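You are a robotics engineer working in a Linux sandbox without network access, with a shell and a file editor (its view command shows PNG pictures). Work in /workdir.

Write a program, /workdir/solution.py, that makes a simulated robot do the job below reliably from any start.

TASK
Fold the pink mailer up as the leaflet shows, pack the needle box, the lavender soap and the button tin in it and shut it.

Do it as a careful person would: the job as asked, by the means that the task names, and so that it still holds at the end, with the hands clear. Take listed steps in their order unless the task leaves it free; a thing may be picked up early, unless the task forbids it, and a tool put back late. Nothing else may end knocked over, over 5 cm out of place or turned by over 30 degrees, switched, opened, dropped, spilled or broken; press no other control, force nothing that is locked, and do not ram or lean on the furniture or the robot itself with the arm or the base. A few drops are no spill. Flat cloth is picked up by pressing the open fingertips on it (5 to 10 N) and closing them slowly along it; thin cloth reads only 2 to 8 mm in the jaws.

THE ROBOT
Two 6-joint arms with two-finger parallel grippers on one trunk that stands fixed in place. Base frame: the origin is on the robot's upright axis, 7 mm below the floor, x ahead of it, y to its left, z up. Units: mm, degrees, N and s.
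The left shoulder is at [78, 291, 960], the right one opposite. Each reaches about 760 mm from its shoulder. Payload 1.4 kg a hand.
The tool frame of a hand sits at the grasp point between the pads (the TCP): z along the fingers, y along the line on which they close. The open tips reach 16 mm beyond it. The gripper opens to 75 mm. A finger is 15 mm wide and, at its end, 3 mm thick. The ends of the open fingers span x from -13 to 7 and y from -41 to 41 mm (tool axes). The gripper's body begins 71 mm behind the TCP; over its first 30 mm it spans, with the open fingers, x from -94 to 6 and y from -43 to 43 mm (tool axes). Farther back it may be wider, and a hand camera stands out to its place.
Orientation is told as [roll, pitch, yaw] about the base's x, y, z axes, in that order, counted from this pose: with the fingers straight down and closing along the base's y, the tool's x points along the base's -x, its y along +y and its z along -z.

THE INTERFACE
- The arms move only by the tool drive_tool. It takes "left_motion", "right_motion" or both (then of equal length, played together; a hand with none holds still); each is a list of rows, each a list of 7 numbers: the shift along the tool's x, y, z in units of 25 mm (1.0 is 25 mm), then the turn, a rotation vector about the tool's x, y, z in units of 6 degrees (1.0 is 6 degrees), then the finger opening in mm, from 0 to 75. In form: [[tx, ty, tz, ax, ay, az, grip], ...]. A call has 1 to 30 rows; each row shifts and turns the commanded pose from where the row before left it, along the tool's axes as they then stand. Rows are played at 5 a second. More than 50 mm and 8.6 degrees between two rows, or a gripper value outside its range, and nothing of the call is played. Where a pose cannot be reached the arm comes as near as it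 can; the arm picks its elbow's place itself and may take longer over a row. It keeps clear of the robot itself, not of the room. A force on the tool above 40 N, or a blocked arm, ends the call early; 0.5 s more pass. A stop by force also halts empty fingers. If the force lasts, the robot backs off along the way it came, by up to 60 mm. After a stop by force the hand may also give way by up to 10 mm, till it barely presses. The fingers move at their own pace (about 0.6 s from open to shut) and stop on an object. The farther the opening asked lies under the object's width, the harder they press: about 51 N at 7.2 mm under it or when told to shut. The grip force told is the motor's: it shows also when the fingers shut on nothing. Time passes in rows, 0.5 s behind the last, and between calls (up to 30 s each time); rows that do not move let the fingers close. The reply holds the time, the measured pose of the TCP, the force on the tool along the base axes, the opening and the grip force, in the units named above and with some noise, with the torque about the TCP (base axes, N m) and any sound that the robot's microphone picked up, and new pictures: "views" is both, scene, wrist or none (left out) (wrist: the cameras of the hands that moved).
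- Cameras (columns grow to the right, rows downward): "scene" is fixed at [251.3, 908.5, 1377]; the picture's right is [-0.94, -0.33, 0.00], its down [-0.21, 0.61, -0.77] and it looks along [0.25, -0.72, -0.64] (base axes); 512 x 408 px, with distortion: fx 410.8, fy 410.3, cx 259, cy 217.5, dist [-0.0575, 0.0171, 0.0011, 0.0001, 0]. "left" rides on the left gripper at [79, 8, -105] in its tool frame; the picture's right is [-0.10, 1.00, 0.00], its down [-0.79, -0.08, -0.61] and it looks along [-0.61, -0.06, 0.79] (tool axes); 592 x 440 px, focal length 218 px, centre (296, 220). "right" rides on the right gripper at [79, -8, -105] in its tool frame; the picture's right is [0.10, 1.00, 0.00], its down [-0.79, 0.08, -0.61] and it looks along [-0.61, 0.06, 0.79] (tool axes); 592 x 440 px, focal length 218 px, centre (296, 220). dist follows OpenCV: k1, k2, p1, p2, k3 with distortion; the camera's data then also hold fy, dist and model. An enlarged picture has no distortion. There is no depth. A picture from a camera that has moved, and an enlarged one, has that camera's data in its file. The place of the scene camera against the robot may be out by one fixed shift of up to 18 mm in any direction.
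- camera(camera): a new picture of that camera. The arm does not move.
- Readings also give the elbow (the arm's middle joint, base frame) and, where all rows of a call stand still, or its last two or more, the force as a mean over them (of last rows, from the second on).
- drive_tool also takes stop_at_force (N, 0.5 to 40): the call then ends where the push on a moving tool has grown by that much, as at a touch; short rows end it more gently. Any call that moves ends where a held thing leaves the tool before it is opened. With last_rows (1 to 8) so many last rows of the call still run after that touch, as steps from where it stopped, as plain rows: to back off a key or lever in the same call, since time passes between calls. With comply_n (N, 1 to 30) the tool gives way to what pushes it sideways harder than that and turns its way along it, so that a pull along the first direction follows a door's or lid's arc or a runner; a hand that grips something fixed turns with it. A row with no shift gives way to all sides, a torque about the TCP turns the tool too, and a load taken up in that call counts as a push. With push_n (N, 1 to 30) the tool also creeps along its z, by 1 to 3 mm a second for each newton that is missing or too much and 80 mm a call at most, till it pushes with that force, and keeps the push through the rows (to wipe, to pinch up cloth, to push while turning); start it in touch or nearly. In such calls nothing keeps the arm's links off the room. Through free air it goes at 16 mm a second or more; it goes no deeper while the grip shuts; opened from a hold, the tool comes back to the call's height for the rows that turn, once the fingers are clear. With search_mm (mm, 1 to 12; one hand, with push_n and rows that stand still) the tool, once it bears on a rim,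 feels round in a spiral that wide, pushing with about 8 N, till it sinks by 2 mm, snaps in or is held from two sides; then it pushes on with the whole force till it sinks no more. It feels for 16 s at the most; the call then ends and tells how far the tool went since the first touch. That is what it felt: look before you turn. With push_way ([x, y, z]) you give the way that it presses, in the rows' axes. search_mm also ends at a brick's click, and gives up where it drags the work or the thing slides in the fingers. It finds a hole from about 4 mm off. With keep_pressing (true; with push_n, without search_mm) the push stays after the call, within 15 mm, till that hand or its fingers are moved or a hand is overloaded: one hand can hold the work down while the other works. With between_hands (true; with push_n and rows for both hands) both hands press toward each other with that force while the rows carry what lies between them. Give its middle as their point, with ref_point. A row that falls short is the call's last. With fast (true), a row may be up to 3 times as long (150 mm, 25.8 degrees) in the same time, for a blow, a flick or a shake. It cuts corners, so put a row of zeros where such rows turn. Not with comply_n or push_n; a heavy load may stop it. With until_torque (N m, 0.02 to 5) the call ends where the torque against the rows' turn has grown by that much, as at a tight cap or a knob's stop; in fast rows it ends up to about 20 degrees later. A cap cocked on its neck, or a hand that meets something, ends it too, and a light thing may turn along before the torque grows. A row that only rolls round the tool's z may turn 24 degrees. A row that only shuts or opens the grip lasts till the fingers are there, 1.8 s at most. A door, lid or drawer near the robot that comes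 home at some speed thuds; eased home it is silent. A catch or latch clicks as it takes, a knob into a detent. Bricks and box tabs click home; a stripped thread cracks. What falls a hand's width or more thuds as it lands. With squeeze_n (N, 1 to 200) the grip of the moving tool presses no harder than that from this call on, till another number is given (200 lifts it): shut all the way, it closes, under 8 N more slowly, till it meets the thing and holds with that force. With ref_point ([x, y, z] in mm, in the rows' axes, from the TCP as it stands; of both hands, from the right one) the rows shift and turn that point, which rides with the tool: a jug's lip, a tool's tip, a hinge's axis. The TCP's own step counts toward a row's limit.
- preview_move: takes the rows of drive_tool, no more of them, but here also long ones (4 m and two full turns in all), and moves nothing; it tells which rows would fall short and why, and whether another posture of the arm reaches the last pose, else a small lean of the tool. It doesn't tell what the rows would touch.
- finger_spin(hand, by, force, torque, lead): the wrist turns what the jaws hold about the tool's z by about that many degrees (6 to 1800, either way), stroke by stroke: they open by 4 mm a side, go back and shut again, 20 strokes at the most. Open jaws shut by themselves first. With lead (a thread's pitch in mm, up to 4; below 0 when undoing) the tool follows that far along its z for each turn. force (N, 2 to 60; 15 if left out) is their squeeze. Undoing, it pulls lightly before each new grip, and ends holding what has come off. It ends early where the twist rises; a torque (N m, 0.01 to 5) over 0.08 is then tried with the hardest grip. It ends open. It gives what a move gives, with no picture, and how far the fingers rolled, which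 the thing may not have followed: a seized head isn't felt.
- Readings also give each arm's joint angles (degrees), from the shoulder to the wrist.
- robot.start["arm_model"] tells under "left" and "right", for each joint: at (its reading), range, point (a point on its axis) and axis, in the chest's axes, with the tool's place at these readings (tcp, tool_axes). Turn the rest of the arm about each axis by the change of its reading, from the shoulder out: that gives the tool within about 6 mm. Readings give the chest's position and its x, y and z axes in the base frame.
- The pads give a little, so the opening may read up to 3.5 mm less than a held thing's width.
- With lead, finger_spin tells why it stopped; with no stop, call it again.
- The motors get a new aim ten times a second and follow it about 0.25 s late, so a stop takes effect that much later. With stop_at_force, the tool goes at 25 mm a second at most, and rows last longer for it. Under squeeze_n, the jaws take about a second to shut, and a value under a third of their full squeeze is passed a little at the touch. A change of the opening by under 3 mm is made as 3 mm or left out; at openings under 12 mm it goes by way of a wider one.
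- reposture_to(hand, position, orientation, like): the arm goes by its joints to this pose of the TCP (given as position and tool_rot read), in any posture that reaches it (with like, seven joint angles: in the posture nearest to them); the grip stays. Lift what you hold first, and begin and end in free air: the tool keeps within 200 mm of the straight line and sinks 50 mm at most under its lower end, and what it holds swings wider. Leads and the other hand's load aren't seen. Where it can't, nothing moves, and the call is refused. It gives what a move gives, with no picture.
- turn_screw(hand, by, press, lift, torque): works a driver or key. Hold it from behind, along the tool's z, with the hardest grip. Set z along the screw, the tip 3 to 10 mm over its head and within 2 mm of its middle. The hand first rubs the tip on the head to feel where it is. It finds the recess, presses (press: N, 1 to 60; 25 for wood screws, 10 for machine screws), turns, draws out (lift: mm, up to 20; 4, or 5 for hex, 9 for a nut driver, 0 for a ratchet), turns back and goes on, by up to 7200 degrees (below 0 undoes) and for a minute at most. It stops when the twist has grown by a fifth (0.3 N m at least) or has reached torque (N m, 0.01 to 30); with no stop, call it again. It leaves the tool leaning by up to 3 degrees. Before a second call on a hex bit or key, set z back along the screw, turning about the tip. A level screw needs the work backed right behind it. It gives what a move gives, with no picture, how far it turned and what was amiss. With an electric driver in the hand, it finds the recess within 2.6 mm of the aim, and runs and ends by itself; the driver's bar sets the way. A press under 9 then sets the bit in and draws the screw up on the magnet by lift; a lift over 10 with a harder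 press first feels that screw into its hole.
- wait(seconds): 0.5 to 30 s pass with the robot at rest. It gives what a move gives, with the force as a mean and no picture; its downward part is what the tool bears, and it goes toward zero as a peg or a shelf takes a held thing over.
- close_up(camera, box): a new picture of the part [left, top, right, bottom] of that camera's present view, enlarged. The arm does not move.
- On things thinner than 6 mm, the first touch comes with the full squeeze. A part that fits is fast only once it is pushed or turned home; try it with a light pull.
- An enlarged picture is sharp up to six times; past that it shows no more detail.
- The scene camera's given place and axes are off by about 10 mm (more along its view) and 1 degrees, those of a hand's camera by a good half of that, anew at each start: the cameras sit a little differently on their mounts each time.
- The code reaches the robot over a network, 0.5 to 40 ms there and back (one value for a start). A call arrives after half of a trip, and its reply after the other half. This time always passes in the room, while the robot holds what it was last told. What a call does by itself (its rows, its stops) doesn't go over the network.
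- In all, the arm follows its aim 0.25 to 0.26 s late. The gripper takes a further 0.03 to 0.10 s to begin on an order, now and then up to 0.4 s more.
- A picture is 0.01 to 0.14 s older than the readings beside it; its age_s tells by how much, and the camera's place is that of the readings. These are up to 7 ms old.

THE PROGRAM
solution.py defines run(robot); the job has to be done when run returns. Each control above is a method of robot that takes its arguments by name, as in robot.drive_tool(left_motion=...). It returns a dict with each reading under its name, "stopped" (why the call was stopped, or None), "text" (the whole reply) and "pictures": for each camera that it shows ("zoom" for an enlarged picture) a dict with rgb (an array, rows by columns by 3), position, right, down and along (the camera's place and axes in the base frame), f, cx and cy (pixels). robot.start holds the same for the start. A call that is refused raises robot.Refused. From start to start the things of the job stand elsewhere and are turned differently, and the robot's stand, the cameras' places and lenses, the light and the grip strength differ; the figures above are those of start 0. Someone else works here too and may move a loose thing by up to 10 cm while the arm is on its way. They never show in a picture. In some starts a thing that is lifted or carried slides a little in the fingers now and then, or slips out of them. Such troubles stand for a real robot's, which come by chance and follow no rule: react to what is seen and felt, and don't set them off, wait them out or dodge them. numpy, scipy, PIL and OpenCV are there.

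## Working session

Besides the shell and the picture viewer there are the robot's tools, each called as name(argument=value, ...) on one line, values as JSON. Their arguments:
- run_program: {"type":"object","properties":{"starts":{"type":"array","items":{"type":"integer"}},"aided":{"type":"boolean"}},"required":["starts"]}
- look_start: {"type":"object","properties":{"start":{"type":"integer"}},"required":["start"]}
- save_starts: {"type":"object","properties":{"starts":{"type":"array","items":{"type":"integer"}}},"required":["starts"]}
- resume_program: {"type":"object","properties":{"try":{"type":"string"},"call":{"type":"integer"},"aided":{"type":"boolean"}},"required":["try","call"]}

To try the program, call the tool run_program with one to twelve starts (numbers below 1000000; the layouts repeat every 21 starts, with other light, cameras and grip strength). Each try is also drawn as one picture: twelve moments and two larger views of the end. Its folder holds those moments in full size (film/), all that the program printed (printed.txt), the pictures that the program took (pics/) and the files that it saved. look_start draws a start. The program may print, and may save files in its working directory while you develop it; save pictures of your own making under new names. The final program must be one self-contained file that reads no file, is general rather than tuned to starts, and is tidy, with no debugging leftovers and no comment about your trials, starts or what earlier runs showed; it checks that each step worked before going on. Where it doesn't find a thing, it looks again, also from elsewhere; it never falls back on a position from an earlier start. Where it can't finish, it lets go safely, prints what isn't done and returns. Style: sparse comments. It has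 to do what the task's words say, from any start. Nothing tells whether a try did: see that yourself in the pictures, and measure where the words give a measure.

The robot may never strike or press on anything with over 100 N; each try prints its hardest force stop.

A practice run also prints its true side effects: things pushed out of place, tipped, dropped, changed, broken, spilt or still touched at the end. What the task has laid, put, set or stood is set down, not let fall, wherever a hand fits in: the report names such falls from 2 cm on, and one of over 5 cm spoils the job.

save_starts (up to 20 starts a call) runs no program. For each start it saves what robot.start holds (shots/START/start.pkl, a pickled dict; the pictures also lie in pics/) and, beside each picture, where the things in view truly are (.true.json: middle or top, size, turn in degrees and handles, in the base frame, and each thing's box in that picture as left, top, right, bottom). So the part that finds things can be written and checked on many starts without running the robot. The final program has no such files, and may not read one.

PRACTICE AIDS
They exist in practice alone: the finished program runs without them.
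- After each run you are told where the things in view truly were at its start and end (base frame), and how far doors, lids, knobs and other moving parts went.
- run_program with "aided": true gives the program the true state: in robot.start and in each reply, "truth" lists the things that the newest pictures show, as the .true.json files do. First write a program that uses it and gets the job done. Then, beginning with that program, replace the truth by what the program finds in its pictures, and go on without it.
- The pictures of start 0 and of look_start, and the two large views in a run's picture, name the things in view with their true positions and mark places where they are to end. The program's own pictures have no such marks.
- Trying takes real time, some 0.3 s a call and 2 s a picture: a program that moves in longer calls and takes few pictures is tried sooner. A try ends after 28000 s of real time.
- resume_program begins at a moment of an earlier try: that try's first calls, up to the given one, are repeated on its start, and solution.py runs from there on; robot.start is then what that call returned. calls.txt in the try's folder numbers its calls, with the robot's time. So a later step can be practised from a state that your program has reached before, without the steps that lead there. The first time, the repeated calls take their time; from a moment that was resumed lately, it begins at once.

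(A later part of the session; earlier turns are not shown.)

View /workdir/v/a.png

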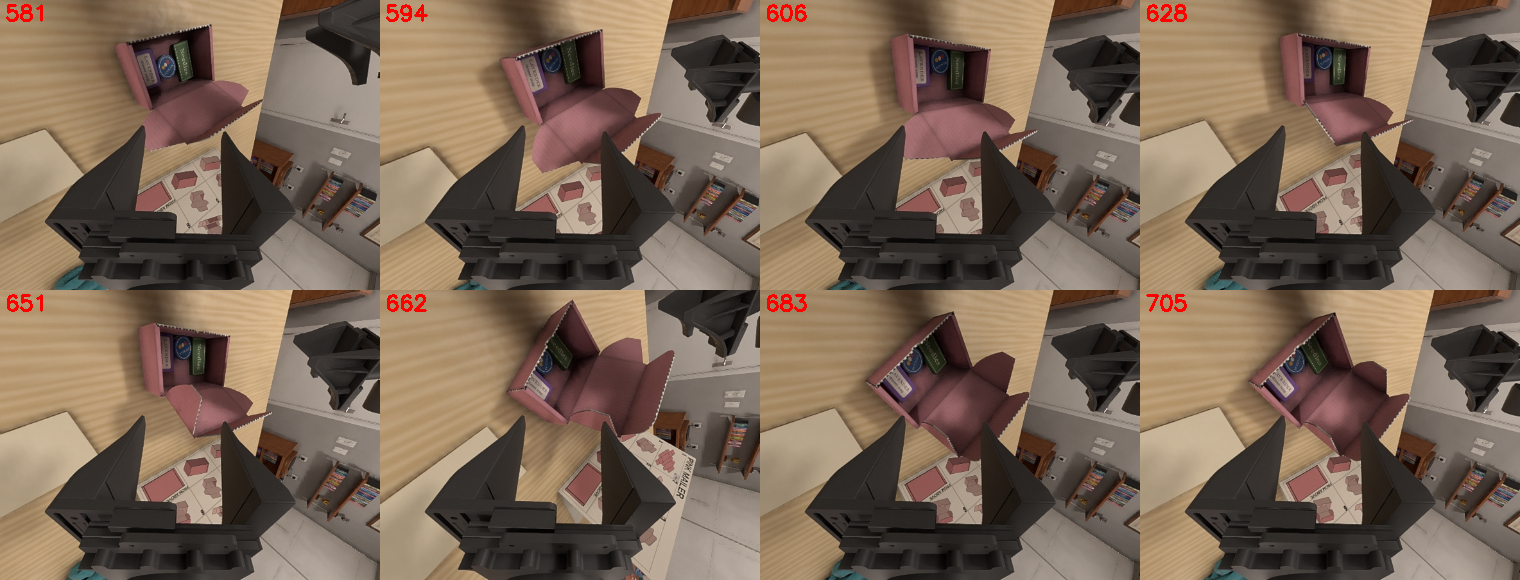

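```bash
cd /workdir && sed -n 581,594p runs/120_start33/calls.txt | tr '\n' '|'; cat > exp/t2.py <<'E'
exec(open('/workdir/exp/sim.py').read())
H=fake_job('120_start33/581');a=H.rig.left
b=Hands.begin
def begin(H,plan):
    h=plan.hold[0];H.make_way(a,plan.hold);H.take_hold(a,h)
    for name,q,g,p in (('hold',h['q'],10,h['push']),('entry',solve('left',*entry(h,h['axes']))[0],h['grip'],0*Z)):
        B=bodies(a,q,g,p)
        for k in 0,1:
            d=box_distance(B[k],*PLATE)-BALL_RADIUS;print(name,k,q,d.min().round(),d.argmin(),B[k][d.argmin()],jostling(B,standing(H.rig.right)).round())
    tip,axes=a.aim;print(a.offsets,h['push'],a.slack(tip+10*Z-45*axes[:,2],axes))
    q=solve('left',tip+10*Z-45*axes[:,2],axes)[0];print(q,(box_distance(balls('left',q,20),*PLATE)-BALL_RADIUS).min())
    raise SystemExit
Hands.begin=begin
H.start_wing(1)
E
OMP_NUM_THREADS=1 python3 exp/t2.py; sed -n '/^def wall_grips/,/^def /p;/^def dragging/,/^def /p' src/55_strokes.py; sed -n '/^def outlines_of/,$p' src/42_table.py
```

```text
581 1352.7 s close_up|582 1357.4 s drive_tool|583 1366.6 s drive_tool|584 1372.4 s drive_tool|585 1373.3 s drive_tool|586 1375.8 s drive_tool|587 1377.4 s drive_tool|588 1381.1 s drive_tool|589 1381.9 s reposture_to|590 1391.7 s drive_tool|591 1392.5 s drive_tool|592 1392.5 s camera|593 1392.5 s camera|594 1392.5 s close_up|plan 19 right hold 0 [-32.4  14.4 153.6 -38.4  25.6 -19.6] 49.0 65 [242.7 165.1 808.7] 1.0
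hold 1 [-32.4  14.4 153.6 -38.4  25.6 -19.6] 21.0 66 [239.4 187.7 899.1] 1.0
entry 0 [-37.4   0.7 158.5 -28.   29.4 -23.3] 4.0 65 [205.9 165.4 834.5] 20.0
entry 1 [-37.4   0.7 158.5 -28.   29.4 -23.3] 7.0 65 [211.7 158.3 836.3] 20.0
[-0.4 -0.3  0.5  1.4  0.9  1.3] [ -0.  -0. -18.] 17.89364799613955
[-37.4  -2.3 157.6 -24.1  29.4 -23.3] -1.1174289154566246
def dragging(shapes, spot):
    """A stroke that draws the mailer through some places, unturned, with the upright fingertips pressed on its floor."""
    def point(shape, height, push):
        return dict(at=shape.at(*spot, height), push=push, shape=shape, steady=900, step=10, rows=2,
                    wish=lambda tools: (angle_to(tools[..., 2], -Z) / 7) ** 2)

    drawing = [point(shape, 0, 2.5 * unit(shapes[-1].centre - shapes[0].centre) - 6 * Z) for shape in shapes]
    return [point(shapes[0], 25, 0 * Z), point(shapes[0], 0, -6 * Z), *drawing,
            point(shapes[-1], 0, -5 * Z), point(shapes[-1], 25, 0 * Z)]


def unrolling(shape, side):
def wall_grips(shape, sides, force=18):
    """Holds that take a finished side by its ridge and press it down."""
    edges = [(('outer', s), (s * 152, v, 3.4), (s, 0)) for v in (0, -12, -24) for s in sides]
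    return [dict(leading([shape], edge, ease=40)[1], at=rim(shape, edge)[0], first=rim(shape, edge)[0], grip=30,
                 push=-force * Z, touch=side_panels(edge[0][1]))
            for edge in edges]


def ridge_pins(shape, sides=(-1, 1), force=22):
def outlines_of(thing, view, within):
    """How far each patch of a thing's colour near its last place reaches in each direction of a picture."""
    pink, warm, bright = np.moveaxis(view.tones, 2, 0)
    coloured, glare = thing.colour(pink, warm, bright), (pink - warm > -0.1) & (pink < 0.2) & (bright > 4.4)
    outlines, core = [], coloured | thing.round & (bright - warm > 5.5)
    for mask in coloured, ndimage.binary_propagation(core, mask=ndimage.binary_closing(coloured | glare)):
        mask = cv2.morphologyEx(mask.astype(np.uint8), cv2.MORPH_CLOSE, np.ones((5, 5)))
        for contour in cv2.findContours(mask, cv2.RETR_EXTERNAL, cv2.CHAIN_APPROX_SIMPLE)[0]:
            pixels = cv2.convexHull(contour)[:, 0]
            ground = view.ground(pixels, thing.middle[2])
            share = cv2.contourArea(ground[:, :2].astype(np.float32)) / thing.size[:2].prod()
            if 0.45 < share < 2.4 and np.linalg.norm(ground.mean(0) - thing.middle) < within and view.within(pixels).all():
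                outlines.append((pixels @ COMPASS).max(0) + 1.6)
    return outlines


def locate(thing, views, within, lean=np.eye(3)):
    """Fit a thing's place to the pictures that show it whole and near its last place; returns whether any did."""
    def fit(*outlines):
        def errors(values):
            corners = values[:3] + thing.corners @ (lean @ turn(Z * values[3])).T
            return np.concatenate([(view.project(corners) @ COMPASS).max(0) - reach for view, reach in outlines])

        view, reach = outlines[0]
        fits = [np.r_[view.ground(COMPASS @ reach / 12, thing.middle[2]), yaw] for yaw in range(0, 180, 15)]
        values = prior = min(fits, key=lambda each: abs(errors(each)).sum())
        for _ in range(4):
            values = improve(errors, values, prior, vec(30, 30, 4, 0 if thing.round else 30), 1.0)[0]
        return np.sqrt(np.mean(errors(values) ** 2)) / (1.2 + 1.5 * view.f[0] / np.linalg.norm(values[:3] - view.eye)), values

    best = []
    for view in views:
        misfits = [(fit((view, outline))[0], tuple(outline)) for outline in outlines_of(thing, view, within)]
        best += [(view, vec(*outline)) for misfit, outline in sorted(misfits)[:1] if misfit < 1]
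    if best:
        values = fit(*best)[1]
        thing.middle, thing.yaw = values[:3], values[3]
    return bool(best)
```

```bash
cd /workdir && python3 - <<'E'
import sys;sys.path.insert(0,'exp')
from ed import *
sub('src/55_strokes.py','point(-38, 11.5, 11.5, 163, rows=12)','point(-38, 14, 14, 161, rows=12)')
sub('src/70_job.py',"self.look({('wing', side): 92})","self.look({('wing', side): 91})")
sub('src/45_plan.py',"*PLATE) - 2 * kind","*PLATE) - 7 * kind")
sub('src/45_plan.py','''        command = leaning(arm, q, push)
        over =''','''        if 'first' in point:
            entering = solve(arm.side, *entry(point, chain(arm.side, q)[1]))[0]
            lack = np.maximum(lack, jostling(bodies(arm, entering, grip), ()) - 10)
        command = leaning(arm, q, push)
        over =''')
between('src/60_work.py','    def recover(self):','    def attempt(self','''    def withdraw(self, arm):
        """Ease a hand off whatever it touches, backward or else upward."""
        (tip, axes), grip = arm.pose, min(arm.width + 18, 75) * (arm.width > 1)
        self.rig.move(arm, dict(at=tip, push=0 * Z, spot=0 * Z, grip=grip, rows=4))
        ways = np.linspace(10 * Z - 45 * axes[:, 2], 45 * Z, 4)
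        q, slack = solve(arm.side, tip + ways, np.tile(axes, (4, 1, 1)))
        lack = np.maximum(jostling(bodies(arm, q, grip), standing(self.rig.other(arm))) - 8, 0) + 99 * (slack < 2)
        self.rig.move(arm, dict(at=tip + ways[lack.argmin()], step=10))

    def recover(self):
        holder, self.holder = self.holder, None
        for arm in sorted(self.rig.arms, key=lambda each: each is holder):
            with contextlib.suppress(Trouble):
                self.withdraw(arm)

''')
sub('src/70_job.py','''        self.guide(arm, path[1:-5] + [dict(push=-(11 + 4 * self.failures) * Z, rows=8)])
        self.rig.move(arm, dict(push=0 * Z, rows=3), dict(path[-6], rows=3))
''','''        self.guide(arm, path[1:-5] + [dict(push=-min(11 + 4 * self.failures, 21) * Z, rows=8)])
        again = [dict(push=-4 * unit(arm.push), rows=4), dict(push=arm.push, rows=6)] * min(self.failures, 3)
        self.rig.move(arm, *again, dict(push=0 * Z, rows=3), dict(path[-6], rows=3))
''')
sub('src/70_job.py',"if self.failures > 3:","if self.failures > 5:")
E
./build.sh exp/full.py; (OMP_NUM_THREADS=1 python3 exp/walk.py 0 1 2 3 4 5 6 7 8 9 10 11 12 13 14 15 16 17 18 19 20 > /tmp/walk.txt 2>&1 &) ; sleep 570; cut -c1-200 /tmp/walk.txt
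```

```text
0 1376s cpu 52 shifts 8
1 1409s cpu 56 shifts 10
3 1413s cpu 80 shifts 10
2 1493s cpu 102 shifts 12 stand_lid=42
4 1314s cpu 60 shifts 5
5 1330s cpu 72 shifts 8
6 1481s cpu 81 shifts 12
7 1472s cpu 84 shifts 10
8 1315s cpu 49 shifts 6
9 1257s cpu 36 shifts 4
10 1399s cpu 54 shifts 9
11 1320s cpu 50 shifts 6
12 1290s cpu 38 shifts 4
13 1323s cpu 44 shifts 6
15 1384s cpu 49 shifts 8
14 1704s cpu 135 shifts 22 fold_earf1=34 fold_earb1=30
16 1322s cpu 77 shifts 9
```

```bash
cd /workdir; for i in $(seq 56); do pgrep -f walk.py >/dev/null || break; sleep 10; done; cut -c1-200 /tmp/walk.txt
```

```text
0 1376s cpu 52 shifts 8
1 1409s cpu 56 shifts 10
3 1413s cpu 80 shifts 10
2 1493s cpu 102 shifts 12 stand_lid=42
4 1314s cpu 60 shifts 5
5 1330s cpu 72 shifts 8
6 1481s cpu 81 shifts 12
7 1472s cpu 84 shifts 10
8 1315s cpu 49 shifts 6
9 1257s cpu 36 shifts 4
10 1399s cpu 54 shifts 9
11 1320s cpu 50 shifts 6
12 1290s cpu 38 shifts 4
13 1323s cpu 44 shifts 6
15 1384s cpu 49 shifts 8
14 1704s cpu 135 shifts 22 fold_earf1=34 fold_earb1=30
16 1322s cpu 77 shifts 9
17 1328s cpu 69 shifts 6 fold_back=31
18 1419s cpu 91 shifts 11
19 1348s cpu 57 shifts 9
20 1302s cpu 51 shifts 6
```

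```bash
cd /workdir && ./build.sh && wc -l solution.py && grep -n "print(\|open(\|pickle\|truth\|DEBUG" solution.py; grep -c "#" solution.py; python3 -m pyflakes solution.py 2>&1 | head; mkdir -p bak/121 && cp src/*.py solution.py bak/121/; sed -n 1,25p solution.py
```

```text
2307 solution.py
2303:        print('The mailer is folded, packed and shut.')
2305:        print(f'Stopped: {trouble}. Not done:', ', '.join(job.undone()) if job else 'the whole job')
16
python3.13: No module named pyflakes
"""Fold the pink mailer, pack the three things in it and shut it.

Lengths are in mm, angles in degrees, forces in N. The mailer's own axes are u (along its
length), v (from the front wall to the lid) and w (up), counted from the middle of its floor.
"""
import collections
import contextlib
import functools
import itertools
import re

import cv2
import numpy as np
from scipy import ndimage
from scipy.spatial import distance
from scipy.spatial.transform import Rotation


class Trouble(Exception):
    """A step did not work."""


def vec(*values):
    return np.array(values, float)
```

run_program(starts=[42,44,46,47,48,50,54,55,59,60,61,77])

```text
start 42: the program ran to its end; ended at 2108 s after 908 calls; force stops 0; side effects: none; picture: runs/121_start42/film.png
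truly, at the start (base frame, mm): pink mailer middle [424.0, 273.0, 732.0], turned -23.0 degrees; needle box middle [448.0, -164.0, 746.0], turned -107.0 degrees; pink mailer inside top [425.0, 276.0, 733.0], turned -23.0 degrees; lavender soap middle [536.0, -198.0, 747.0], turned -116.0 degrees; button tin middle [359.0, -130.0, 747.0], turned -111.0 degrees; pink mailer front wall middle [388.0, 187.0, 732.0], turned to 0.0 degrees (shut 90.0, open 0.0); pink mailer left front ear middle [278.0, 235.0, 732.0], turned to -0.0 degrees (shut 90.0, open 0.0); pink mailer left outer wall middle [299.0, 325.0, 732.0], turned to -0.0 degrees (shut 90.0, open 0.0); pink mailer right front ear middle [499.0, 142.0, 732.0], turned to -0.0 degrees (shut 90.0, open 0.0); pink mailer left wall top middle [263.0, 341.0, 732.0], turned to 0.0 degrees (shut 90.0, open 0.0); pink mailer back wall middle [460.0, 359.0, 732.0], turned to -0.0 degrees (shut 90.0, open 0.0); narrow cream board middle [448.0, -164.0, 734.0], turned -111.0 degrees; pink mailer right outer wall middle [548.0, 220.0, 732.0], turned to -0.0 degrees (shut 90.0, open 0.0); pink mailer left back ear middle [349.0, 404.0, 732.0], turned to 0.0 degrees (shut 90.0, open 0.0); pink mailer left inner wall middle [227.0, 356.0, 732.0], turned to 0.0 degrees (shut 90.0, open 0.0); pink mailer right wall top middle [585.0, 205.0, 732.0], turned to 0.0 degrees (shut 90.0, open 0.0)
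truly, at the end (base frame, mm): pink mailer middle [393.0, 78.0, 732.0], turned -80.0 degrees; pink mailer left wall top middle [377.0, 172.0, 805.0], turned to 87.9 degrees (shut 90.0, open 0.0); pink mailer left outer wall middle [376.0, 175.0, 769.0], turned to 89.6 degrees (shut 90.0, open 0.0); pink mailer left lid wing middle [380.0, 164.0, 775.0], turned to 90.8 degrees (shut 90.0, open 0.0); pink mailer left front ear middle [345.0, 166.0, 767.0], turned to 89.5 degrees (shut 90.0, open 0.0); narrow cream board middle [448.0, -164.0, 734.0], turned -111.0 degrees; pink mailer lid middle [393.0, 78.0, 802.0], turned to 91.4 degrees (shut 90.0, open 0.0); pink mailer back wall middle [448.0, 88.0, 768.0], turned to 91.0 degrees (shut 90.0, open 0.0); pink mailer front wall middle [337.0, 68.0, 768.0], turned to 89.3 degrees (shut 90.0, open 0.0); pink mailer tuck flap middle [340.0, 69.0, 767.0], turned to 88.3 degrees (shut 90.0, open 0.0)
truly, parts that move: pink mailer front wall turns from 90 (shut) to 0 (open) degrees: 0 at the start, 0 to 149.2 on the way, 89.3 at the end; pink mailer left front ear turns from 90 (shut) to 0 (open) degrees: -0 at the start, -35.4 to 144.2 on the way, 89.5 at the end; pink mailer left outer wall turns from 90 (shut) to 0 (open) degrees: -0 at the start, -0.1 to 90.3 on the way, 89.6 at the end; pink mailer right front ear turns from 90 (shut) to 0 (open) degrees: -0 at the start, -35.4 to 144.6 on the way, 89.5 at the end; pink mailer left wall top turns from 90 (shut) to 0 (open) degrees: 0 at the start, -1 to 91.2 on the way, 87.9 at the end; pink mailer back wall turns from 90 (shut) to 0 (open) degrees: -0 at the start, -0.4 to 145.5 on the way, 91 at the end; pink mailer right outer wall turns from 90 (shut) to 0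 (open) degrees: -0 at the start, -0 to 92.3 on the way, 89.6 at the end; pink mailer left back ear turns from 90 (shut) to 0 (open) degrees: 0 at the start, -24.1 to 143.1 on the way, 89.5 at the end
The mailer is folded, packed and shut.

start 44: the program ran to its end; ended at 1849 s after 710 calls; force stops 0; side effects: swap board was pushed out of place; picture: runs/121_start44/film.png
truly, at the start (base frame, mm): pink mailer middle [360.0, 378.0, 750.0], turned -66.0 degrees; needle box middle [606.0, 18.0, 765.0], turned -10.0 degrees; pink mailer inside top [364.0, 379.0, 752.0], turned -66.0 degrees; lavender soap middle [628.0, 110.0, 765.0], turned -19.0 degrees; button tin middle [583.0, -74.0, 765.0], turned -14.0 degrees; pink mailer front wall middle [276.0, 339.0, 750.0], turned to 0.0 degrees (shut 90.0, open 0.0); pink mailer right front ear middle [326.0, 230.0, 750.0], turned to -0.0 degrees (shut 90.0, open 0.0); pink mailer right outer wall middle [416.0, 255.0, 750.0], turned to -0.0 degrees (shut 90.0, open 0.0); pink mailer right wall top middle [432.0, 218.0, 750.0], turned to 0.0 degrees (shut 90.0, open 0.0); pink mailer back wall middle [445.0, 416.0, 750.0], turned to -0.0 degrees (shut 90.0, open 0.0); pink mailer right back ear middle [493.0, 306.0, 750.0], turned to 0.0 degrees (shut 90.0, open 0.0); pink mailer right inner wall middle [448.0, 183.0, 750.0], turned to 0.0 degrees (shut 90.0, open 0.0); pink mailer left front ear middle [227.0, 449.0, 750.0], turned to -0.0 degrees (shut 90.0, open 0.0); pink mailer left outer wall middle [305.0, 501.0, 750.0], turned to -0.0 degrees (shut 90.0, open 0.0); pink mailer left back ear middle [394.0, 525.0, 750.0], turned to 0.0 degrees (shut 90.0, open 0.0); pink mailer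 left wall top middle [288.0, 537.0, 750.0], turned to 0.0 degrees (shut 90.0, open 0.0)
truly, at the end (base frame, mm): pink mailer middle [364.0, 37.0, 750.0], turned -90.0 degrees; needle box middle [368.0, 91.0, 760.0], turned 2.0 degrees; pink mailer inside top [368.0, 37.0, 752.0], turned -90.0 degrees; lavender soap middle [364.0, -16.0, 760.0], turned -1.0 degrees; button tin middle [624.0, -272.0, 765.0], turned 29.0 degrees; pink mailer left lid wing middle [447.0, 150.0, 872.0], turned to 0.9 degrees (shut 90.0, open 0.0); pink mailer left wall top middle [364.0, 132.0, 823.0], turned to 91.8 degrees (shut 90.0, open 0.0); pink mailer left outer wall middle [364.0, 135.0, 787.0], turned to 89.6 degrees (shut 90.0, open 0.0); pink mailer left front ear middle [333.0, 132.0, 786.0], turned to 89.5 degrees (shut 90.0, open 0.0); pink mailer right lid wing middle [446.0, -78.0, 872.0], turned to 0.5 degrees (shut 90.0, open 0.0); pink mailer right wall top middle [364.0, -59.0, 823.0], turned to 90.5 degrees (shut 90.0, open 0.0); pink mailer tuck flap middle [484.0, 36.0, 951.0], turned to 7.0 degrees (shut 90.0, open 0.0); pink mailer lid middle [447.0, 36.0, 872.0], turned to -27.2 degrees (shut 90.0, open 0.0); pink mailer right outer wall middle [364.0, -62.0, 787.0], turned to 89.6 degrees (shut 90.0, open 0.0); narrow cream board middle [579.0, -189.0, 753.0], turned 29.0 degrees; pink mailer right inner wall middle [364.0, -55.0, 787.0], turned to 88.9 degrees (shut 90.0, open 0.0)
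truly, parts that move: pink mailer front wall turns from 90 (shut) to 0 (open) degrees: 0 at the start, 0 to 147.5 on the way, 89.5 at the end; pink mailer right front ear turns from 90 (shut) to 0 (open) degrees: -0 at the start, -28 to 144.7 on the way, 89.5 at the end; pink mailer right outer wall turns from 90 (shut) to 0 (open) degrees: -0 at the start, -0 to 91.8 on the way, 89.6 at the end; pink mailer right wall top turns from 90 (shut) to 0 (open) degrees: 0 at the start, -2 to 91.6 on the way, 90.5 at the end; pink mailer back wall turns from 90 (shut) to 0 (open) degrees: -0 at the start, -1.3 to 143.3 on the way, 89.3 at the end; pink mailer right back ear turns from 90 (shut) to 0 (open) degrees: 0 at the start, -18 to 146.3 on the way, 89.5 at the end; pink mailer right inner wall turns from 90 (shut) to 0 (open) degrees: 0 at the start, 0 to 128.8 on the way, 88.9 at the end; pink mailer left front ear turns from 90 (shut) to 0 (open) degrees: -0 at the start, -28 to 145.3 on the way, 89.5 at the end
Stopped: pack keeps failing. Not done: packing the button tin, shutting the mailer

start 46: the program ran to its end; ended at 1836 s after 753 calls; force stops 0; side effects: none; picture: runs/121_start46/film.png
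truly, at the start (base frame, mm): pink mailer middle [402.0, 229.0, 735.0], turned -148.0 degrees; needle box middle [359.0, -264.0, 749.0], turned 16.0 degrees; pink mailer inside top [404.0, 225.0, 736.0], turned -148.0 degrees; lavender soap middle [338.0, -171.0, 750.0], turned 7.0 degrees; button tin middle [379.0, -357.0, 750.0], turned 12.0 degrees; narrow cream board middle [359.0, -264.0, 737.0], turned 12.0 degrees; pink mailer right wall top middle [253.0, 137.0, 735.0], turned to 0.0 degrees (shut 90.0, open 0.0); pink mailer right inner wall middle [219.0, 117.0, 735.0], turned to 0.0 degrees (shut 90.0, open 0.0); pink mailer right outer wall middle [287.0, 158.0, 735.0], turned to -0.0 degrees (shut 90.0, open 0.0); pink mailer right back ear middle [347.0, 88.0, 735.0], turned to 0.0 degrees (shut 90.0, open 0.0); pink mailer right lid wing middle [401.0, 12.0, 735.0], turned to 0.0 degrees (shut 90.0, open 0.0); pink mailer right front ear middle [251.0, 244.0, 735.0], turned to -0.0 degrees (shut 90.0, open 0.0); pink mailer back wall middle [450.0, 149.0, 735.0], turned to -0.0 degrees (shut 90.0, open 0.0); pink mailer tuck flap middle [544.0, -3.0, 735.0], turned to -0.0 degrees (shut 90.0, open 0.0); pink mailer front wall middle [353.0, 308.0, 735.0], turned to 0.0 degrees (shut 90.0, open 0.0); pink mailer lid middle [498.0, 72.0, 735.0], turned to -0.0 degrees (shut 90.0, open 0.0)
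truly, at the end (base frame, mm): pink mailer middle [422.0, 39.0, 735.0], turned -71.0 degrees; narrow cream board middle [359.0, -264.0, 737.0], turned 12.0 degrees; pink mailer left wall top middle [390.0, 129.0, 808.0], turned to 87.7 degrees (shut 90.0, open 0.0); pink mailer left outer wall middle [389.0, 132.0, 771.0], turned to 89.6 degrees (shut 90.0, open 0.0); pink mailer left lid wing middle [395.0, 121.0, 778.0], turned to 90.9 degrees (shut 90.0, open 0.0); pink mailer lid middle [422.0, 39.0, 805.0], turned to 91.5 degrees (shut 90.0, open 0.0); pink mailer right wall top middle [454.0, -51.0, 807.0], turned to 93.6 degrees (shut 90.0, open 0.0)
truly, parts that move: pink mailer right wall top turns from 90 (shut) to 0 (open) degrees: 0 at the start, -1.4 to 94.6 on the way, 93.6 at the end; pink mailer right inner wall turns from 90 (shut) to 0 (open) degrees: 0 at the start, 0 to 133.3 on the way, 85.8 at the end; pink mailer right outer wall turns from 90 (shut) to 0 (open) degrees: -0 at the start, -0 to 90.4 on the way, 89.6 at the end; pink mailer right back ear turns from 90 (shut) to 0 (open) degrees: 0 at the start, -25.7 to 145.4 on the way, 89.5 at the end; pink mailer right lid wing turns from 90 (shut) to 0 (open) degrees: 0 at the start, 0 to 163.6 on the way, 90.9 at the end; pink mailer right front ear turns from 90 (shut) to 0 (open) degrees: -0 at the start, -59.4 to 144.5 on the way, 89.5 at the end; pink mailer back wall turns from 90 (shut) to 0 (open) degrees: -0 at the start, -0.3 to 146.1 on the way, 90.9 at the end; pink mailer tuck flap turns from 90 (shut) to 0 (open) degrees: -0 at the start, -0 to 125.6 on the way, 88.2 at the end
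The mailer is folded, packed and shut.

start 47: the program ran to its end; ended at 2222 s after 920 calls; force stops 0; side effects: none; picture: runs/121_start47/film.png
truly, at the start (base frame, mm): pink mailer middle [447.0, 288.0, 750.0], turned -128.0 degrees; needle box middle [536.0, -220.0, 764.0], turned -111.0 degrees; pink mailer inside top [450.0, 286.0, 751.0], turned -128.0 degrees; lavender soap middle [622.0, -261.0, 765.0], turned -120.0 degrees; button tin middle [450.0, -180.0, 765.0], turned -115.0 degrees; pink mailer right inner wall middle [315.0, 120.0, 750.0], turned to 0.0 degrees (shut 90.0, open 0.0); pink mailer right wall top middle [339.0, 151.0, 750.0], turned to 0.0 degrees (shut 90.0, open 0.0); pink mailer right outer wall middle [364.0, 182.0, 750.0], turned to -0.0 degrees (shut 90.0, open 0.0); pink mailer right front ear middle [301.0, 250.0, 750.0], turned to -0.0 degrees (shut 90.0, open 0.0); pink mailer right back ear middle [445.0, 137.0, 750.0], turned to 0.0 degrees (shut 90.0, open 0.0); pink mailer right lid wing middle [521.0, 85.0, 750.0], turned to 0.0 degrees (shut 90.0, open 0.0); pink mailer front wall middle [374.0, 345.0, 750.0], turned to 0.0 degrees (shut 90.0, open 0.0); pink mailer back wall middle [520.0, 231.0, 750.0], turned to -0.0 degrees (shut 90.0, open 0.0); pink mailer lid middle [592.0, 174.0, 750.0], turned to -0.0 degrees (shut 90.0, open 0.0); pink mailer left front ear middle [449.0, 439.0, 750.0], turned to -0.0 degrees (shut 90.0, open 0.0); pink mailer left outer wall middle [531.0, 394.0, 750.0], turned to -0.0 degrees (shut 90.0, open 0.0)
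truly, at the end (base frame, mm): pink mailer middle [481.0, 117.0, 750.0], turned -101.0 degrees; needle box middle [494.0, 174.0, 759.0], turned 169.0 degrees; pink mailer inside top [485.0, 116.0, 751.0], turned -101.0 degrees; lavender soap middle [463.0, 69.0, 760.0], turned 165.0 degrees; button tin middle [483.0, 123.0, 760.0], turned -7.0 degrees; pink mailer left lid wing middle [525.0, 196.0, 876.0], turned to 92.0 degrees (shut 90.0, open 0.0); pink mailer left wall top middle [499.0, 211.0, 823.0], turned to 93.2 degrees (shut 90.0, open 0.0); pink mailer left front ear middle [468.0, 216.0, 785.0], turned to 89.5 degrees (shut 90.0, open 0.0); pink mailer left outer wall middle [500.0, 214.0, 786.0], turned to 89.6 degrees (shut 90.0, open 0.0); pink mailer left inner wall middle [498.0, 207.0, 786.0], turned to 86.2 degrees (shut 90.0, open 0.0); pink mailer tuck flap middle [506.0, 112.0, 948.0], turned to 59.4 degrees (shut 90.0, open 0.0); pink mailer front wall middle [426.0, 128.0, 786.0], turned to 89.4 degrees (shut 90.0, open 0.0); pink mailer lid middle [536.0, 107.0, 878.0], turned to 2.4 degrees (shut 90.0, open 0.0); narrow cream board middle [536.0, -220.0, 752.0], turned -115.0 degrees; pink mailer back wall middle [537.0, 106.0, 786.0], turned to 89.4 degrees (shut 90.0, open 0.0); pink mailer right lid wing middle [493.0, 28.0, 876.0], turned to 93.2 degrees (shut 90.0, open 0.0)
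truly, parts that move: pink mailer right inner wall turns from 90 (shut) to 0 (open) degrees: 0 at the start, 0 to 127.5 on the way, 87 at the end; pink mailer right wall top turns from 90 (shut) to 0 (open) degrees: 0 at the start, -0.7 to 94.8 on the way, 92.4 at the end; pink mailer right outer wall turns from 90 (shut) to 0 (open) degrees: -0 at the start, -0 to 91.4 on the way, 89.6 at the end; pink mailer right front ear turns from 90 (shut) to 0 (open) degrees: -0 at the start, -69.8 to 143.7 on the way, 89.5 at the end; pink mailer right back ear turns from 90 (shut) to 0 (open) degrees: 0 at the start, -26.7 to 145.4 on the way, 89.5 at the end; pink mailer right lid wing turns from 90 (shut) to 0 (open) degrees: 0 at the start, -0.6 to 160.9 on the way, 93.2 at the end; pink mailer front wall turns from 90 (shut) to 0 (open) degrees: 0 at the start, 0 to 158.9 on the way, 89.4 at the end; pink mailer back wall turns from 90 (shut) to 0 (open) degrees: -0 at the start, -1.5 to 146.4 on the way, 89.4 at the end
Stopped: tuck_in keeps failing. Not done: shutting the mailer

start 48: the program ran to its end; ended at 2069 s after 813 calls; force stops 0; side effects: none; picture: runs/121_start48/film.png
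truly, at the start (base frame, mm): pink mailer middle [423.0, 362.0, 739.0], turned -53.0 degrees; needle box middle [594.0, -40.0, 754.0], turned -168.0 degrees; pink mailer inside top [426.0, 364.0, 741.0], turned -53.0 degrees; lavender soap middle [608.0, -134.0, 754.0], turned -177.0 degrees; button tin middle [580.0, 54.0, 754.0], turned -172.0 degrees; pink mailer front wall middle [349.0, 306.0, 739.0], turned to 0.0 degrees (shut 90.0, open 0.0); pink mailer right front ear middle [422.0, 211.0, 739.0], turned to -0.0 degrees (shut 90.0, open 0.0); pink mailer left front ear middle [277.0, 402.0, 739.0], turned to -0.0 degrees (shut 90.0, open 0.0); pink mailer right outer wall middle [504.0, 254.0, 739.0], turned to -0.0 degrees (shut 90.0, open 0.0); pink mailer right wall top middle [528.0, 222.0, 739.0], turned to 0.0 degrees (shut 90.0, open 0.0); pink mailer left outer wall middle [341.0, 469.0, 739.0], turned to -0.0 degrees (shut 90.0, open 0.0); pink mailer right inner wall middle [552.0, 191.0, 739.0], turned to 0.0 degrees (shut 90.0, open 0.0); pink mailer left wall top middle [317.0, 501.0, 739.0], turned to 0.0 degrees (shut 90.0, open 0.0); pink mailer back wall middle [497.0, 418.0, 739.0], turned to -0.0 degrees (shut 90.0, open 0.0); pink mailer right back ear middle [568.0, 321.0, 739.0], turned to 0.0 degrees (shut 90.0, open 0.0); pink mailer left inner wall middle [293.0, 532.0, 739.0], turned to 0.0 degrees (shut 90.0, open 0.0)
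truly, at the end (base frame, mm): pink mailer middle [421.0, -24.0, 739.0], turned -69.0 degrees; pink mailer right wall top middle [456.0, -112.0, 812.0], turned to 92.0 degrees (shut 90.0, open 0.0); pink mailer right front ear middle [426.0, -124.0, 775.0], turned to 89.5 degrees (shut 90.0, open 0.0); pink mailer right outer wall middle [457.0, -115.0, 776.0], turned to 89.6 degrees (shut 90.0, open 0.0); pink mailer right inner wall middle [454.0, -109.0, 776.0], turned to 87.4 degrees (shut 90.0, open 0.0); pink mailer right lid wing middle [454.0, -103.0, 783.0], turned to 93.0 degrees (shut 90.0, open 0.0); pink mailer left wall top middle [386.0, 65.0, 812.0], turned to 90.9 degrees (shut 90.0, open 0.0); pink mailer left outer wall middle [385.0, 68.0, 776.0], turned to 89.6 degrees (shut 90.0, open 0.0); pink mailer left lid wing middle [391.0, 58.0, 783.0], turned to 89.2 degrees (shut 90.0, open 0.0); pink mailer front wall middle [368.0, -44.0, 776.0], turned to 89.3 degrees (shut 90.0, open 0.0); pink mailer lid middle [421.0, -24.0, 810.0], turned to 91.4 degrees (shut 90.0, open 0.0)
truly, parts that move: pink mailer front wall turns from 90 (shut) to 0 (open) degrees: 0 at the start, 0 to 153.6 on the way, 89.3 at the end; pink mailer right front ear turns from 90 (shut) to 0 (open) degrees: -0 at the start, -52.3 to 144.1 on the way, 89.5 at the end; pink mailer left front ear turns from 90 (shut) to 0 (open) degrees: -0 at the start, -52.3 to 144.2 on the way, 89.5 at the end; pink mailer right outer wall turns from 90 (shut) to 0 (open) degrees: -0 at the start, -0.3 to 91.9 on the way, 89.6 at the end; pink mailer right wall top turns from 90 (shut) to 0 (open) degrees: 0 at the start, -1.5 to 94.9 on the way, 92 at the end; pink mailer left outer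 wall turns from 90 (shut) to 0 (open) degrees: -0 at the start, -0.1 to 90.3 on the way, 89.6 at the end; pink mailer right inner wall turns from 90 (shut) to 0 (open) degrees: 0 at the start, 0 to 132.5 on the way, 87.4 at the end; pink mailer left wall top turns from 90 (shut) to 0 (open) degrees: 0 at the start, -1.7 to 94.2 on the way, 90.9 at the end
The mailer is folded, packed and shut.

start 50: the program ran to its end; ended at 1755 s after 717 calls; force stops 0; side effects: none; picture: runs/121_start50/film.png
truly, at the start (base frame, mm): pink mailer middle [448.0, 91.0, 743.0], turned -105.0 degrees; needle box middle [539.0, -342.0, 758.0], turned 143.0 degrees; pink mailer inside top [452.0, 90.0, 745.0], turned -105.0 degrees; lavender soap middle [477.0, -414.0, 758.0], turned 134.0 degrees; button tin middle [601.0, -270.0, 758.0], turned 139.0 degrees; pink mailer right front ear middle [328.0, -1.0, 743.0], turned to -0.0 degrees (shut 90.0, open 0.0); pink mailer front wall middle [359.0, 115.0, 743.0], turned to 0.0 degrees (shut 90.0, open 0.0); pink mailer right outer wall middle [413.0, -40.0, 743.0], turned to -0.0 degrees (shut 90.0, open 0.0); pink mailer right wall top middle [403.0, -78.0, 743.0], turned to 0.0 degrees (shut 90.0, open 0.0); pink mailer left front ear middle [391.0, 231.0, 743.0], turned to -0.0 degrees (shut 90.0, open 0.0); pink mailer right inner wall middle [392.0, -116.0, 743.0], turned to 0.0 degrees (shut 90.0, open 0.0); pink mailer left outer wall middle [483.0, 221.0, 743.0], turned to -0.0 degrees (shut 90.0, open 0.0); pink mailer right back ear middle [505.0, -49.0, 743.0], turned to 0.0 degrees (shut 90.0, open 0.0); pink mailer back wall middle [538.0, 66.0, 743.0], turned to -0.0 degrees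 (shut 90.0, open 0.0); pink mailer left wall top middle [494.0, 260.0, 743.0], turned to 0.0 degrees (shut 90.0, open 0.0); pink mailer left back ear middle [568.0, 183.0, 743.0], turned to 0.0 degrees (shut 90.0, open 0.0)
truly, at the end (base frame, mm): narrow cream board middle [540.0, -342.0, 746.0], turned 139.0 degrees; pink mailer right wall top middle [471.0, -115.0, 816.0], turned to 93.0 degrees (shut 90.0, open 0.0); pink mailer right front ear middle [441.0, -126.0, 779.0], turned to 89.5 degrees (shut 90.0, open 0.0); pink mailer right outer wall middle [472.0, -118.0, 780.0], turned to 89.6 degrees (shut 90.0, open 0.0); pink mailer left wall top middle [404.0, 63.0, 816.0], turned to 91.5 degrees (shut 90.0, open 0.0); pink mailer right inner wall middle [469.0, -112.0, 780.0], turned to 86.4 degrees (shut 90.0, open 0.0); pink mailer right lid wing middle [469.0, -106.0, 787.0], turned to 92.9 degrees (shut 90.0, open 0.0); pink mailer left outer wall middle [402.0, 66.0, 780.0], turned to 89.6 degrees (shut 90.0, open 0.0); pink mailer left lid wing middle [408.0, 56.0, 787.0], turned to 89.2 degrees (shut 90.0, open 0.0); pink mailer left inner wall middle [405.0, 59.0, 780.0], turned to 87.9 degrees (shut 90.0, open 0.0); pink mailer front wall middle [384.0, -46.0, 779.0], turned to 89.3 degrees (shut 90.0, open 0.0); pink mailer tuck flap middle [387.0, -45.0, 779.0], turned to 88.3 degrees (shut 90.0, open 0.0); pink mailer lid middle [437.0, -26.0, 814.0], turned to 91.4 degrees (shut 90.0, open 0.0)
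truly, parts that move: pink mailer right front ear turns from 90 (shut) to 0 (open) degrees: -0 at the start, -68.4 to 144.5 on the way, 89.5 at the end; pink mailer front wall turns from 90 (shut) to 0 (open) degrees: 0 at the start, 0 to 158.4 on the way, 89.3 at the end; pink mailer right outer wall turns from 90 (shut) to 0 (open) degrees: -0 at the start, -0.1 to 90.8 on the way, 89.6 at the end; pink mailer right wall top turns from 90 (shut) to 0 (open) degrees: 0 at the start, -0.5 to 94.9 on the way, 93 at the end; pink mailer left front ear turns from 90 (shut) to 0 (open) degrees: -0 at the start, -66.8 to 145.1 on the way, 89.5 at the end; pink mailer right inner wall turns from 90 (shut) to 0 (open) degrees: 0 at the start, 0 to 130.8 on the way, 86.4 at the end; pink mailer left outer wall turns from 90 (shut) to 0 (open) degrees: -0 at the start, -0 to 90.4 on the way, 89.6 at the end; pink mailer right back ear turns from 90 (shut) to 0 (open) degrees: 0 at the start, -21.1 to 143 on the way, 89.5 at the end
The mailer is folded, packed and shut.

start 54: the program ran to its end; ended at 1792 s after 739 calls; force stops 0; side effects: none; picture: runs/121_start54/film.png
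truly, at the start (base frame, mm): pink mailer middle [401.0, 77.0, 740.0], turned -139.0 degrees; needle box middle [497.0, -351.0, 755.0], turned 1.0 degrees; pink mailer inside top [403.0, 74.0, 742.0], turned -139.0 degrees; lavender soap middle [502.0, -256.0, 755.0], turned -8.0 degrees; button tin middle [492.0, -446.0, 755.0], turned -3.0 degrees; pink mailer right front ear middle [250.0, 68.0, 740.0], turned to -0.0 degrees (shut 90.0, open 0.0); pink mailer right outer wall middle [298.0, -11.0, 740.0], turned to -0.0 degrees (shut 90.0, open 0.0); pink mailer right wall top middle [268.0, -37.0, 740.0], turned to 0.0 degrees (shut 90.0, open 0.0); pink mailer right inner wall middle [238.0, -62.0, 740.0], turned to 0.0 degrees (shut 90.0, open 0.0); pink mailer front wall middle [340.0, 148.0, 740.0], turned to 0.0 degrees (shut 90.0, open 0.0); pink mailer right back ear middle [369.0, -70.0, 740.0], turned to 0.0 degrees (shut 90.0, open 0.0); pink mailer back wall middle [461.0, 7.0, 740.0], turned to -0.0 degrees (shut 90.0, open 0.0); pink mailer left front ear middle [432.0, 225.0, 740.0], turned to -0.0 degrees (shut 90.0, open 0.0); pink mailer right lid wing middle [434.0, -137.0, 740.0], turned to 0.0 degrees (shut 90.0, open 0.0); pink mailer left outer wall middle [503.0, 166.0, 740.0], turned to -0.0 degrees (shut 90.0, open 0.0); pink mailer lid middle [521.0, -62.0, 740.0], turned to -0.0 degrees (shut 90.0, open 0.0)
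truly, at the end (base frame, mm): pink mailer middle [431.0, -21.0, 740.0], turned -69.0 degrees; narrow cream board middle [497.0, -351.0, 743.0], turned -3.0 degrees; pink mailer right wall top middle [465.0, -109.0, 813.0], turned to 93.0 degrees (shut 90.0, open 0.0); pink mailer right front ear middle [436.0, -121.0, 776.0], turned to 89.5 degrees (shut 90.0, open 0.0); pink mailer right outer wall middle [467.0, -112.0, 777.0], turned to 89.6 degrees (shut 90.0, open 0.0); pink mailer right inner wall middle [464.0, -106.0, 777.0], turned to 86.4 degrees (shut 90.0, open 0.0); pink mailer right lid wing middle [464.0, -100.0, 784.0], turned to 91.3 degrees (shut 90.0, open 0.0); pink mailer left wall top middle [396.0, 68.0, 813.0], turned to 91.9 degrees (shut 90.0, open 0.0); pink mailer left outer wall middle [394.0, 71.0, 777.0], turned to 89.6 degrees (shut 90.0, open 0.0); pink mailer left lid wing middle [400.0, 61.0, 784.0], turned to 89.5 degrees (shut 90.0, open 0.0); pink mailer front wall middle [378.0, -41.0, 777.0], turned to 89.3 degrees (shut 90.0, open 0.0); pink mailer tuck flap middle [380.0, -40.0, 776.0], turned to 88.3 degrees (shut 90.0, open 0.0); pink mailer lid middle [431.0, -21.0, 811.0], turned to 91.4 degrees (shut 90.0, open 0.0)
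truly, parts that move: pink mailer right front ear turns from 90 (shut) to 0 (open) degrees: -0 at the start, -54.2 to 144.4 on the way, 89.5 at the end; pink mailer right outer wall turns from 90 (shut) to 0 (open) degrees: -0 at the start, -0 to 91.8 on the way, 89.6 at the end; pink mailer right wall top turns from 90 (shut) to 0 (open) degrees: 0 at the start, -1.6 to 94.9 on the way, 93 at the end; pink mailer right inner wall turns from 90 (shut) to 0 (open) degrees: 0 at the start, 0 to 136.8 on the way, 86.4 at the end; pink mailer front wall turns from 90 (shut) to 0 (open) degrees: 0 at the start, 0 to 154 on the way, 89.3 at the end; pink mailer right back ear turns from 90 (shut) to 0 (open) degrees: 0 at the start, -15.6 to 143.8 on the way, 89.5 at the end; pink mailer back wall turns from 90 (shut) to 0 (open) degrees: -0 at the start, -1.1 to 142.5 on the way, 91 at the end; pink mailer left front ear turns from 90 (shut) to 0 (open) degrees: -0 at the start, -51.7 to 145.3 on the way, 89.5 at the end
The mailer is folded, packed and shut.

start 55: the program ran to its end; ended at 1766 s after 723 calls; force stops 0; side effects: none; picture: runs/121_start55/film.png
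truly, at the start (base frame, mm): pink mailer middle [427.0, 121.0, 743.0], turned -63.0 degrees; needle box middle [382.0, -280.0, 758.0], turned 104.0 degrees; pink mailer inside top [430.0, 123.0, 745.0], turned -63.0 degrees; lavender soap middle [289.0, -296.0, 758.0], turned 95.0 degrees; button tin middle [476.0, -264.0, 758.0], turned 100.0 degrees; pink mailer front wall middle [344.0, 79.0, 743.0], turned to 0.0 degrees (shut 90.0, open 0.0); pink mailer left front ear middle [291.0, 187.0, 743.0], turned to -0.0 degrees (shut 90.0, open 0.0); narrow cream board middle [382.0, -280.0, 746.0], turned 100.0 degrees; pink mailer right front ear middle [398.0, -28.0, 743.0], turned to -0.0 degrees (shut 90.0, open 0.0); pink mailer left outer wall middle [366.0, 241.0, 743.0], turned to -0.0 degrees (shut 90.0, open 0.0); pink mailer left wall top middle [348.0, 277.0, 743.0], turned to 0.0 degrees (shut 90.0, open 0.0); pink mailer right outer wall middle [487.0, 0.0, 743.0], turned to -0.0 degrees (shut 90.0, open 0.0); pink mailer left inner wall middle [331.0, 312.0, 743.0], turned to 0.0 degrees (shut 90.0, open 0.0); pink mailer right wall top middle [505.0, -36.0, 743.0], turned to 0.0 degrees (shut 90.0, open 0.0); pink mailer back wall middle [510.0, 162.0, 743.0], turned to -0.0 degrees (shut 90.0, open 0.0); pink mailer left back ear middle [455.0, 269.0, 743.0], turned to 0.0 degrees (shut 90.0, open 0.0)
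truly, at the end (base frame, mm): pink mailer middle [413.0, -17.0, 743.0], turned -67.0 degrees; narrow cream board middle [382.0, -280.0, 746.0], turned 100.0 degrees; pink mailer right wall top middle [450.0, -105.0, 816.0], turned to 93.1 degrees (shut 90.0, open 0.0); pink mailer right front ear middle [421.0, -117.0, 779.0], turned to 89.5 degrees (shut 90.0, open 0.0); pink mailer right outer wall middle [451.0, -108.0, 780.0], turned to 89.6 degrees (shut 90.0, open 0.0); pink mailer right inner wall middle [449.0, -102.0, 780.0], turned to 86.3 degrees (shut 90.0, open 0.0); pink mailer right lid wing middle [449.0, -96.0, 787.0], turned to 91.1 degrees (shut 90.0, open 0.0); pink mailer left wall top middle [376.0, 70.0, 816.0], turned to 88.0 degrees (shut 90.0, open 0.0); pink mailer left back ear middle [405.0, 82.0, 778.0], turned to 89.5 degrees (shut 90.0, open 0.0); pink mailer left outer wall middle [375.0, 73.0, 780.0], turned to 89.6 degrees (shut 90.0, open 0.0); pink mailer left lid wing middle [381.0, 64.0, 787.0], turned to 89.2 degrees (shut 90.0, open 0.0); pink mailer front wall middle [361.0, -40.0, 779.0], turned to 89.3 degrees (shut 90.0, open 0.0); pink mailer tuck flap middle [364.0, -38.0, 779.0], turned to 88.3 degrees (shut 90.0, open 0.0)
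truly, parts that move: pink mailer front wall turns from 90 (shut) to 0 (open) degrees: 0 at the start, 0 to 150.9 on the way, 89.3 at the end; pink mailer left front ear turns from 90 (shut) to 0 (open) degrees: -0 at the start, -42.8 to 144.7 on the way, 89.5 at the end; pink mailer right front ear turns from 90 (shut) to 0 (open) degrees: -0 at the start, -39.9 to 145.3 on the way, 89.5 at the end; pink mailer left outer wall turns from 90 (shut) to 0 (open) degrees: -0 at the start, -0 to 90.3 on the way, 89.6 at the end; pink mailer left wall top turns from 90 (shut) to 0 (open) degrees: 0 at the start, -0.7 to 90.6 on the way, 88 at the end; pink mailer right outer wall turns from 90 (shut) to 0 (open) degrees: -0 at the start, -0 to 91.6 on the way, 89.6 at the end; pink mailer left inner wall turns from 90 (shut) to 0 (open) degrees: 0 at the start, 0 to 130.9 on the way, 91.4 at the end; pink mailer right wall top turns from 90 (shut) to 0 (open) degrees: 0 at the start, -1.6 to 94.4 on the way, 93.1 at the end
The mailer is folded, packed and shut.

start 59: the program ran to its end; ended at 1951 s after 768 calls; force stops 0; side effects: none; picture: runs/121_start59/film.png
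truly, at the start (base frame, mm): pink mailer middle [473.0, 138.0, 751.0], turned -36.0 degrees; needle box middle [463.0, -274.0, 765.0], turned -169.0 degrees; pink mailer inside top [475.0, 142.0, 752.0], turned -36.0 degrees; lavender soap middle [475.0, -368.0, 766.0], turned -178.0 degrees; button tin middle [451.0, -179.0, 766.0], turned -173.0 degrees; pink mailer left front ear middle [322.0, 136.0, 751.0], turned to -0.0 degrees (shut 90.0, open 0.0); pink mailer front wall middle [418.0, 64.0, 751.0], turned to 0.0 degrees (shut 90.0, open 0.0); pink mailer left outer wall middle [364.0, 218.0, 751.0], turned to -0.0 degrees (shut 90.0, open 0.0); pink mailer left wall top middle [332.0, 242.0, 751.0], turned to 0.0 degrees (shut 90.0, open 0.0); pink mailer left inner wall middle [300.0, 265.0, 751.0], turned to 0.0 degrees (shut 90.0, open 0.0); pink mailer right front ear middle [515.0, -7.0, 751.0], turned to -0.0 degrees (shut 90.0, open 0.0); pink mailer left back ear middle [430.0, 283.0, 751.0], turned to 0.0 degrees (shut 90.0, open 0.0); pink mailer back wall middle [528.0, 213.0, 751.0], turned to -0.0 degrees (shut 90.0, open 0.0); pink mailer right outer wall middle [582.0, 59.0, 751.0], turned to -0.0 degrees (shut 90.0, open 0.0); narrow cream board middle [463.0, -274.0, 753.0], turned -173.0 degrees; pink mailer right wall top middle [614.0, 35.0, 751.0], turned to 0.0 degrees (shut 90.0, open 0.0)
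truly, at the end (base frame, mm): pink mailer middle [424.0, 1.0, 751.0], turned -70.0 degrees; narrow cream board middle [463.0, -274.0, 753.0], turned -173.0 degrees; pink mailer left wall top middle [392.0, 91.0, 824.0], turned to 90.8 degrees (shut 90.0, open 0.0); pink mailer left outer wall middle [391.0, 94.0, 787.0], turned to 89.6 degrees (shut 90.0, open 0.0); pink mailer left lid wing middle [397.0, 84.0, 794.0], turned to 89.2 degrees (shut 90.0, open 0.0); pink mailer right wall top middle [456.0, -89.0, 824.0], turned to 93.1 degrees (shut 90.0, open 0.0); pink mailer right outer wall middle [457.0, -92.0, 787.0], turned to 89.6 degrees (shut 90.0, open 0.0); pink mailer right inner wall middle [454.0, -85.0, 787.0], turned to 86.4 degrees (shut 90.0, open 0.0)
truly, parts that move: pink mailer left front ear turns from 90 (shut) to 0 (open) degrees: -0 at the start, -30.8 to 144.7 on the way, 89.5 at the end; pink mailer front wall turns from 90 (shut) to 0 (open) degrees: 0 at the start, 0 to 148.1 on the way, 89.3 at the end; pink mailer left outer wall turns from 90 (shut) to 0 (open) degrees: -0 at the start, -0.1 to 90.3 on the way, 89.6 at the end; pink mailer left wall top turns from 90 (shut) to 0 (open) degrees: 0 at the start, -0.7 to 94.2 on the way, 90.8 at the end; pink mailer left inner wall turns from 90 (shut) to 0 (open) degrees: 0 at the start, 0 to 130 on the way, 88.7 at the end; pink mailer right front ear turns from 90 (shut) to 0 (open) degrees: -0 at the start, -30.8 to 143.2 on the way, 89.5 at the end; pink mailer left back ear turns from 90 (shut) to 0 (open) degrees: 0 at the start, -20.5 to 141.9 on the way, 89.5 at the end; pink mailer back wall turns from 90 (shut) to 0 (open) degrees: -0 at the start, -0.4 to 144.3 on the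 way, 90.9 at the end
The mailer is folded, packed and shut.

start 60: the program ran to its end; ended at 2123 s after 836 calls; force stops 0; side effects: none; picture: runs/121_start60/film.png
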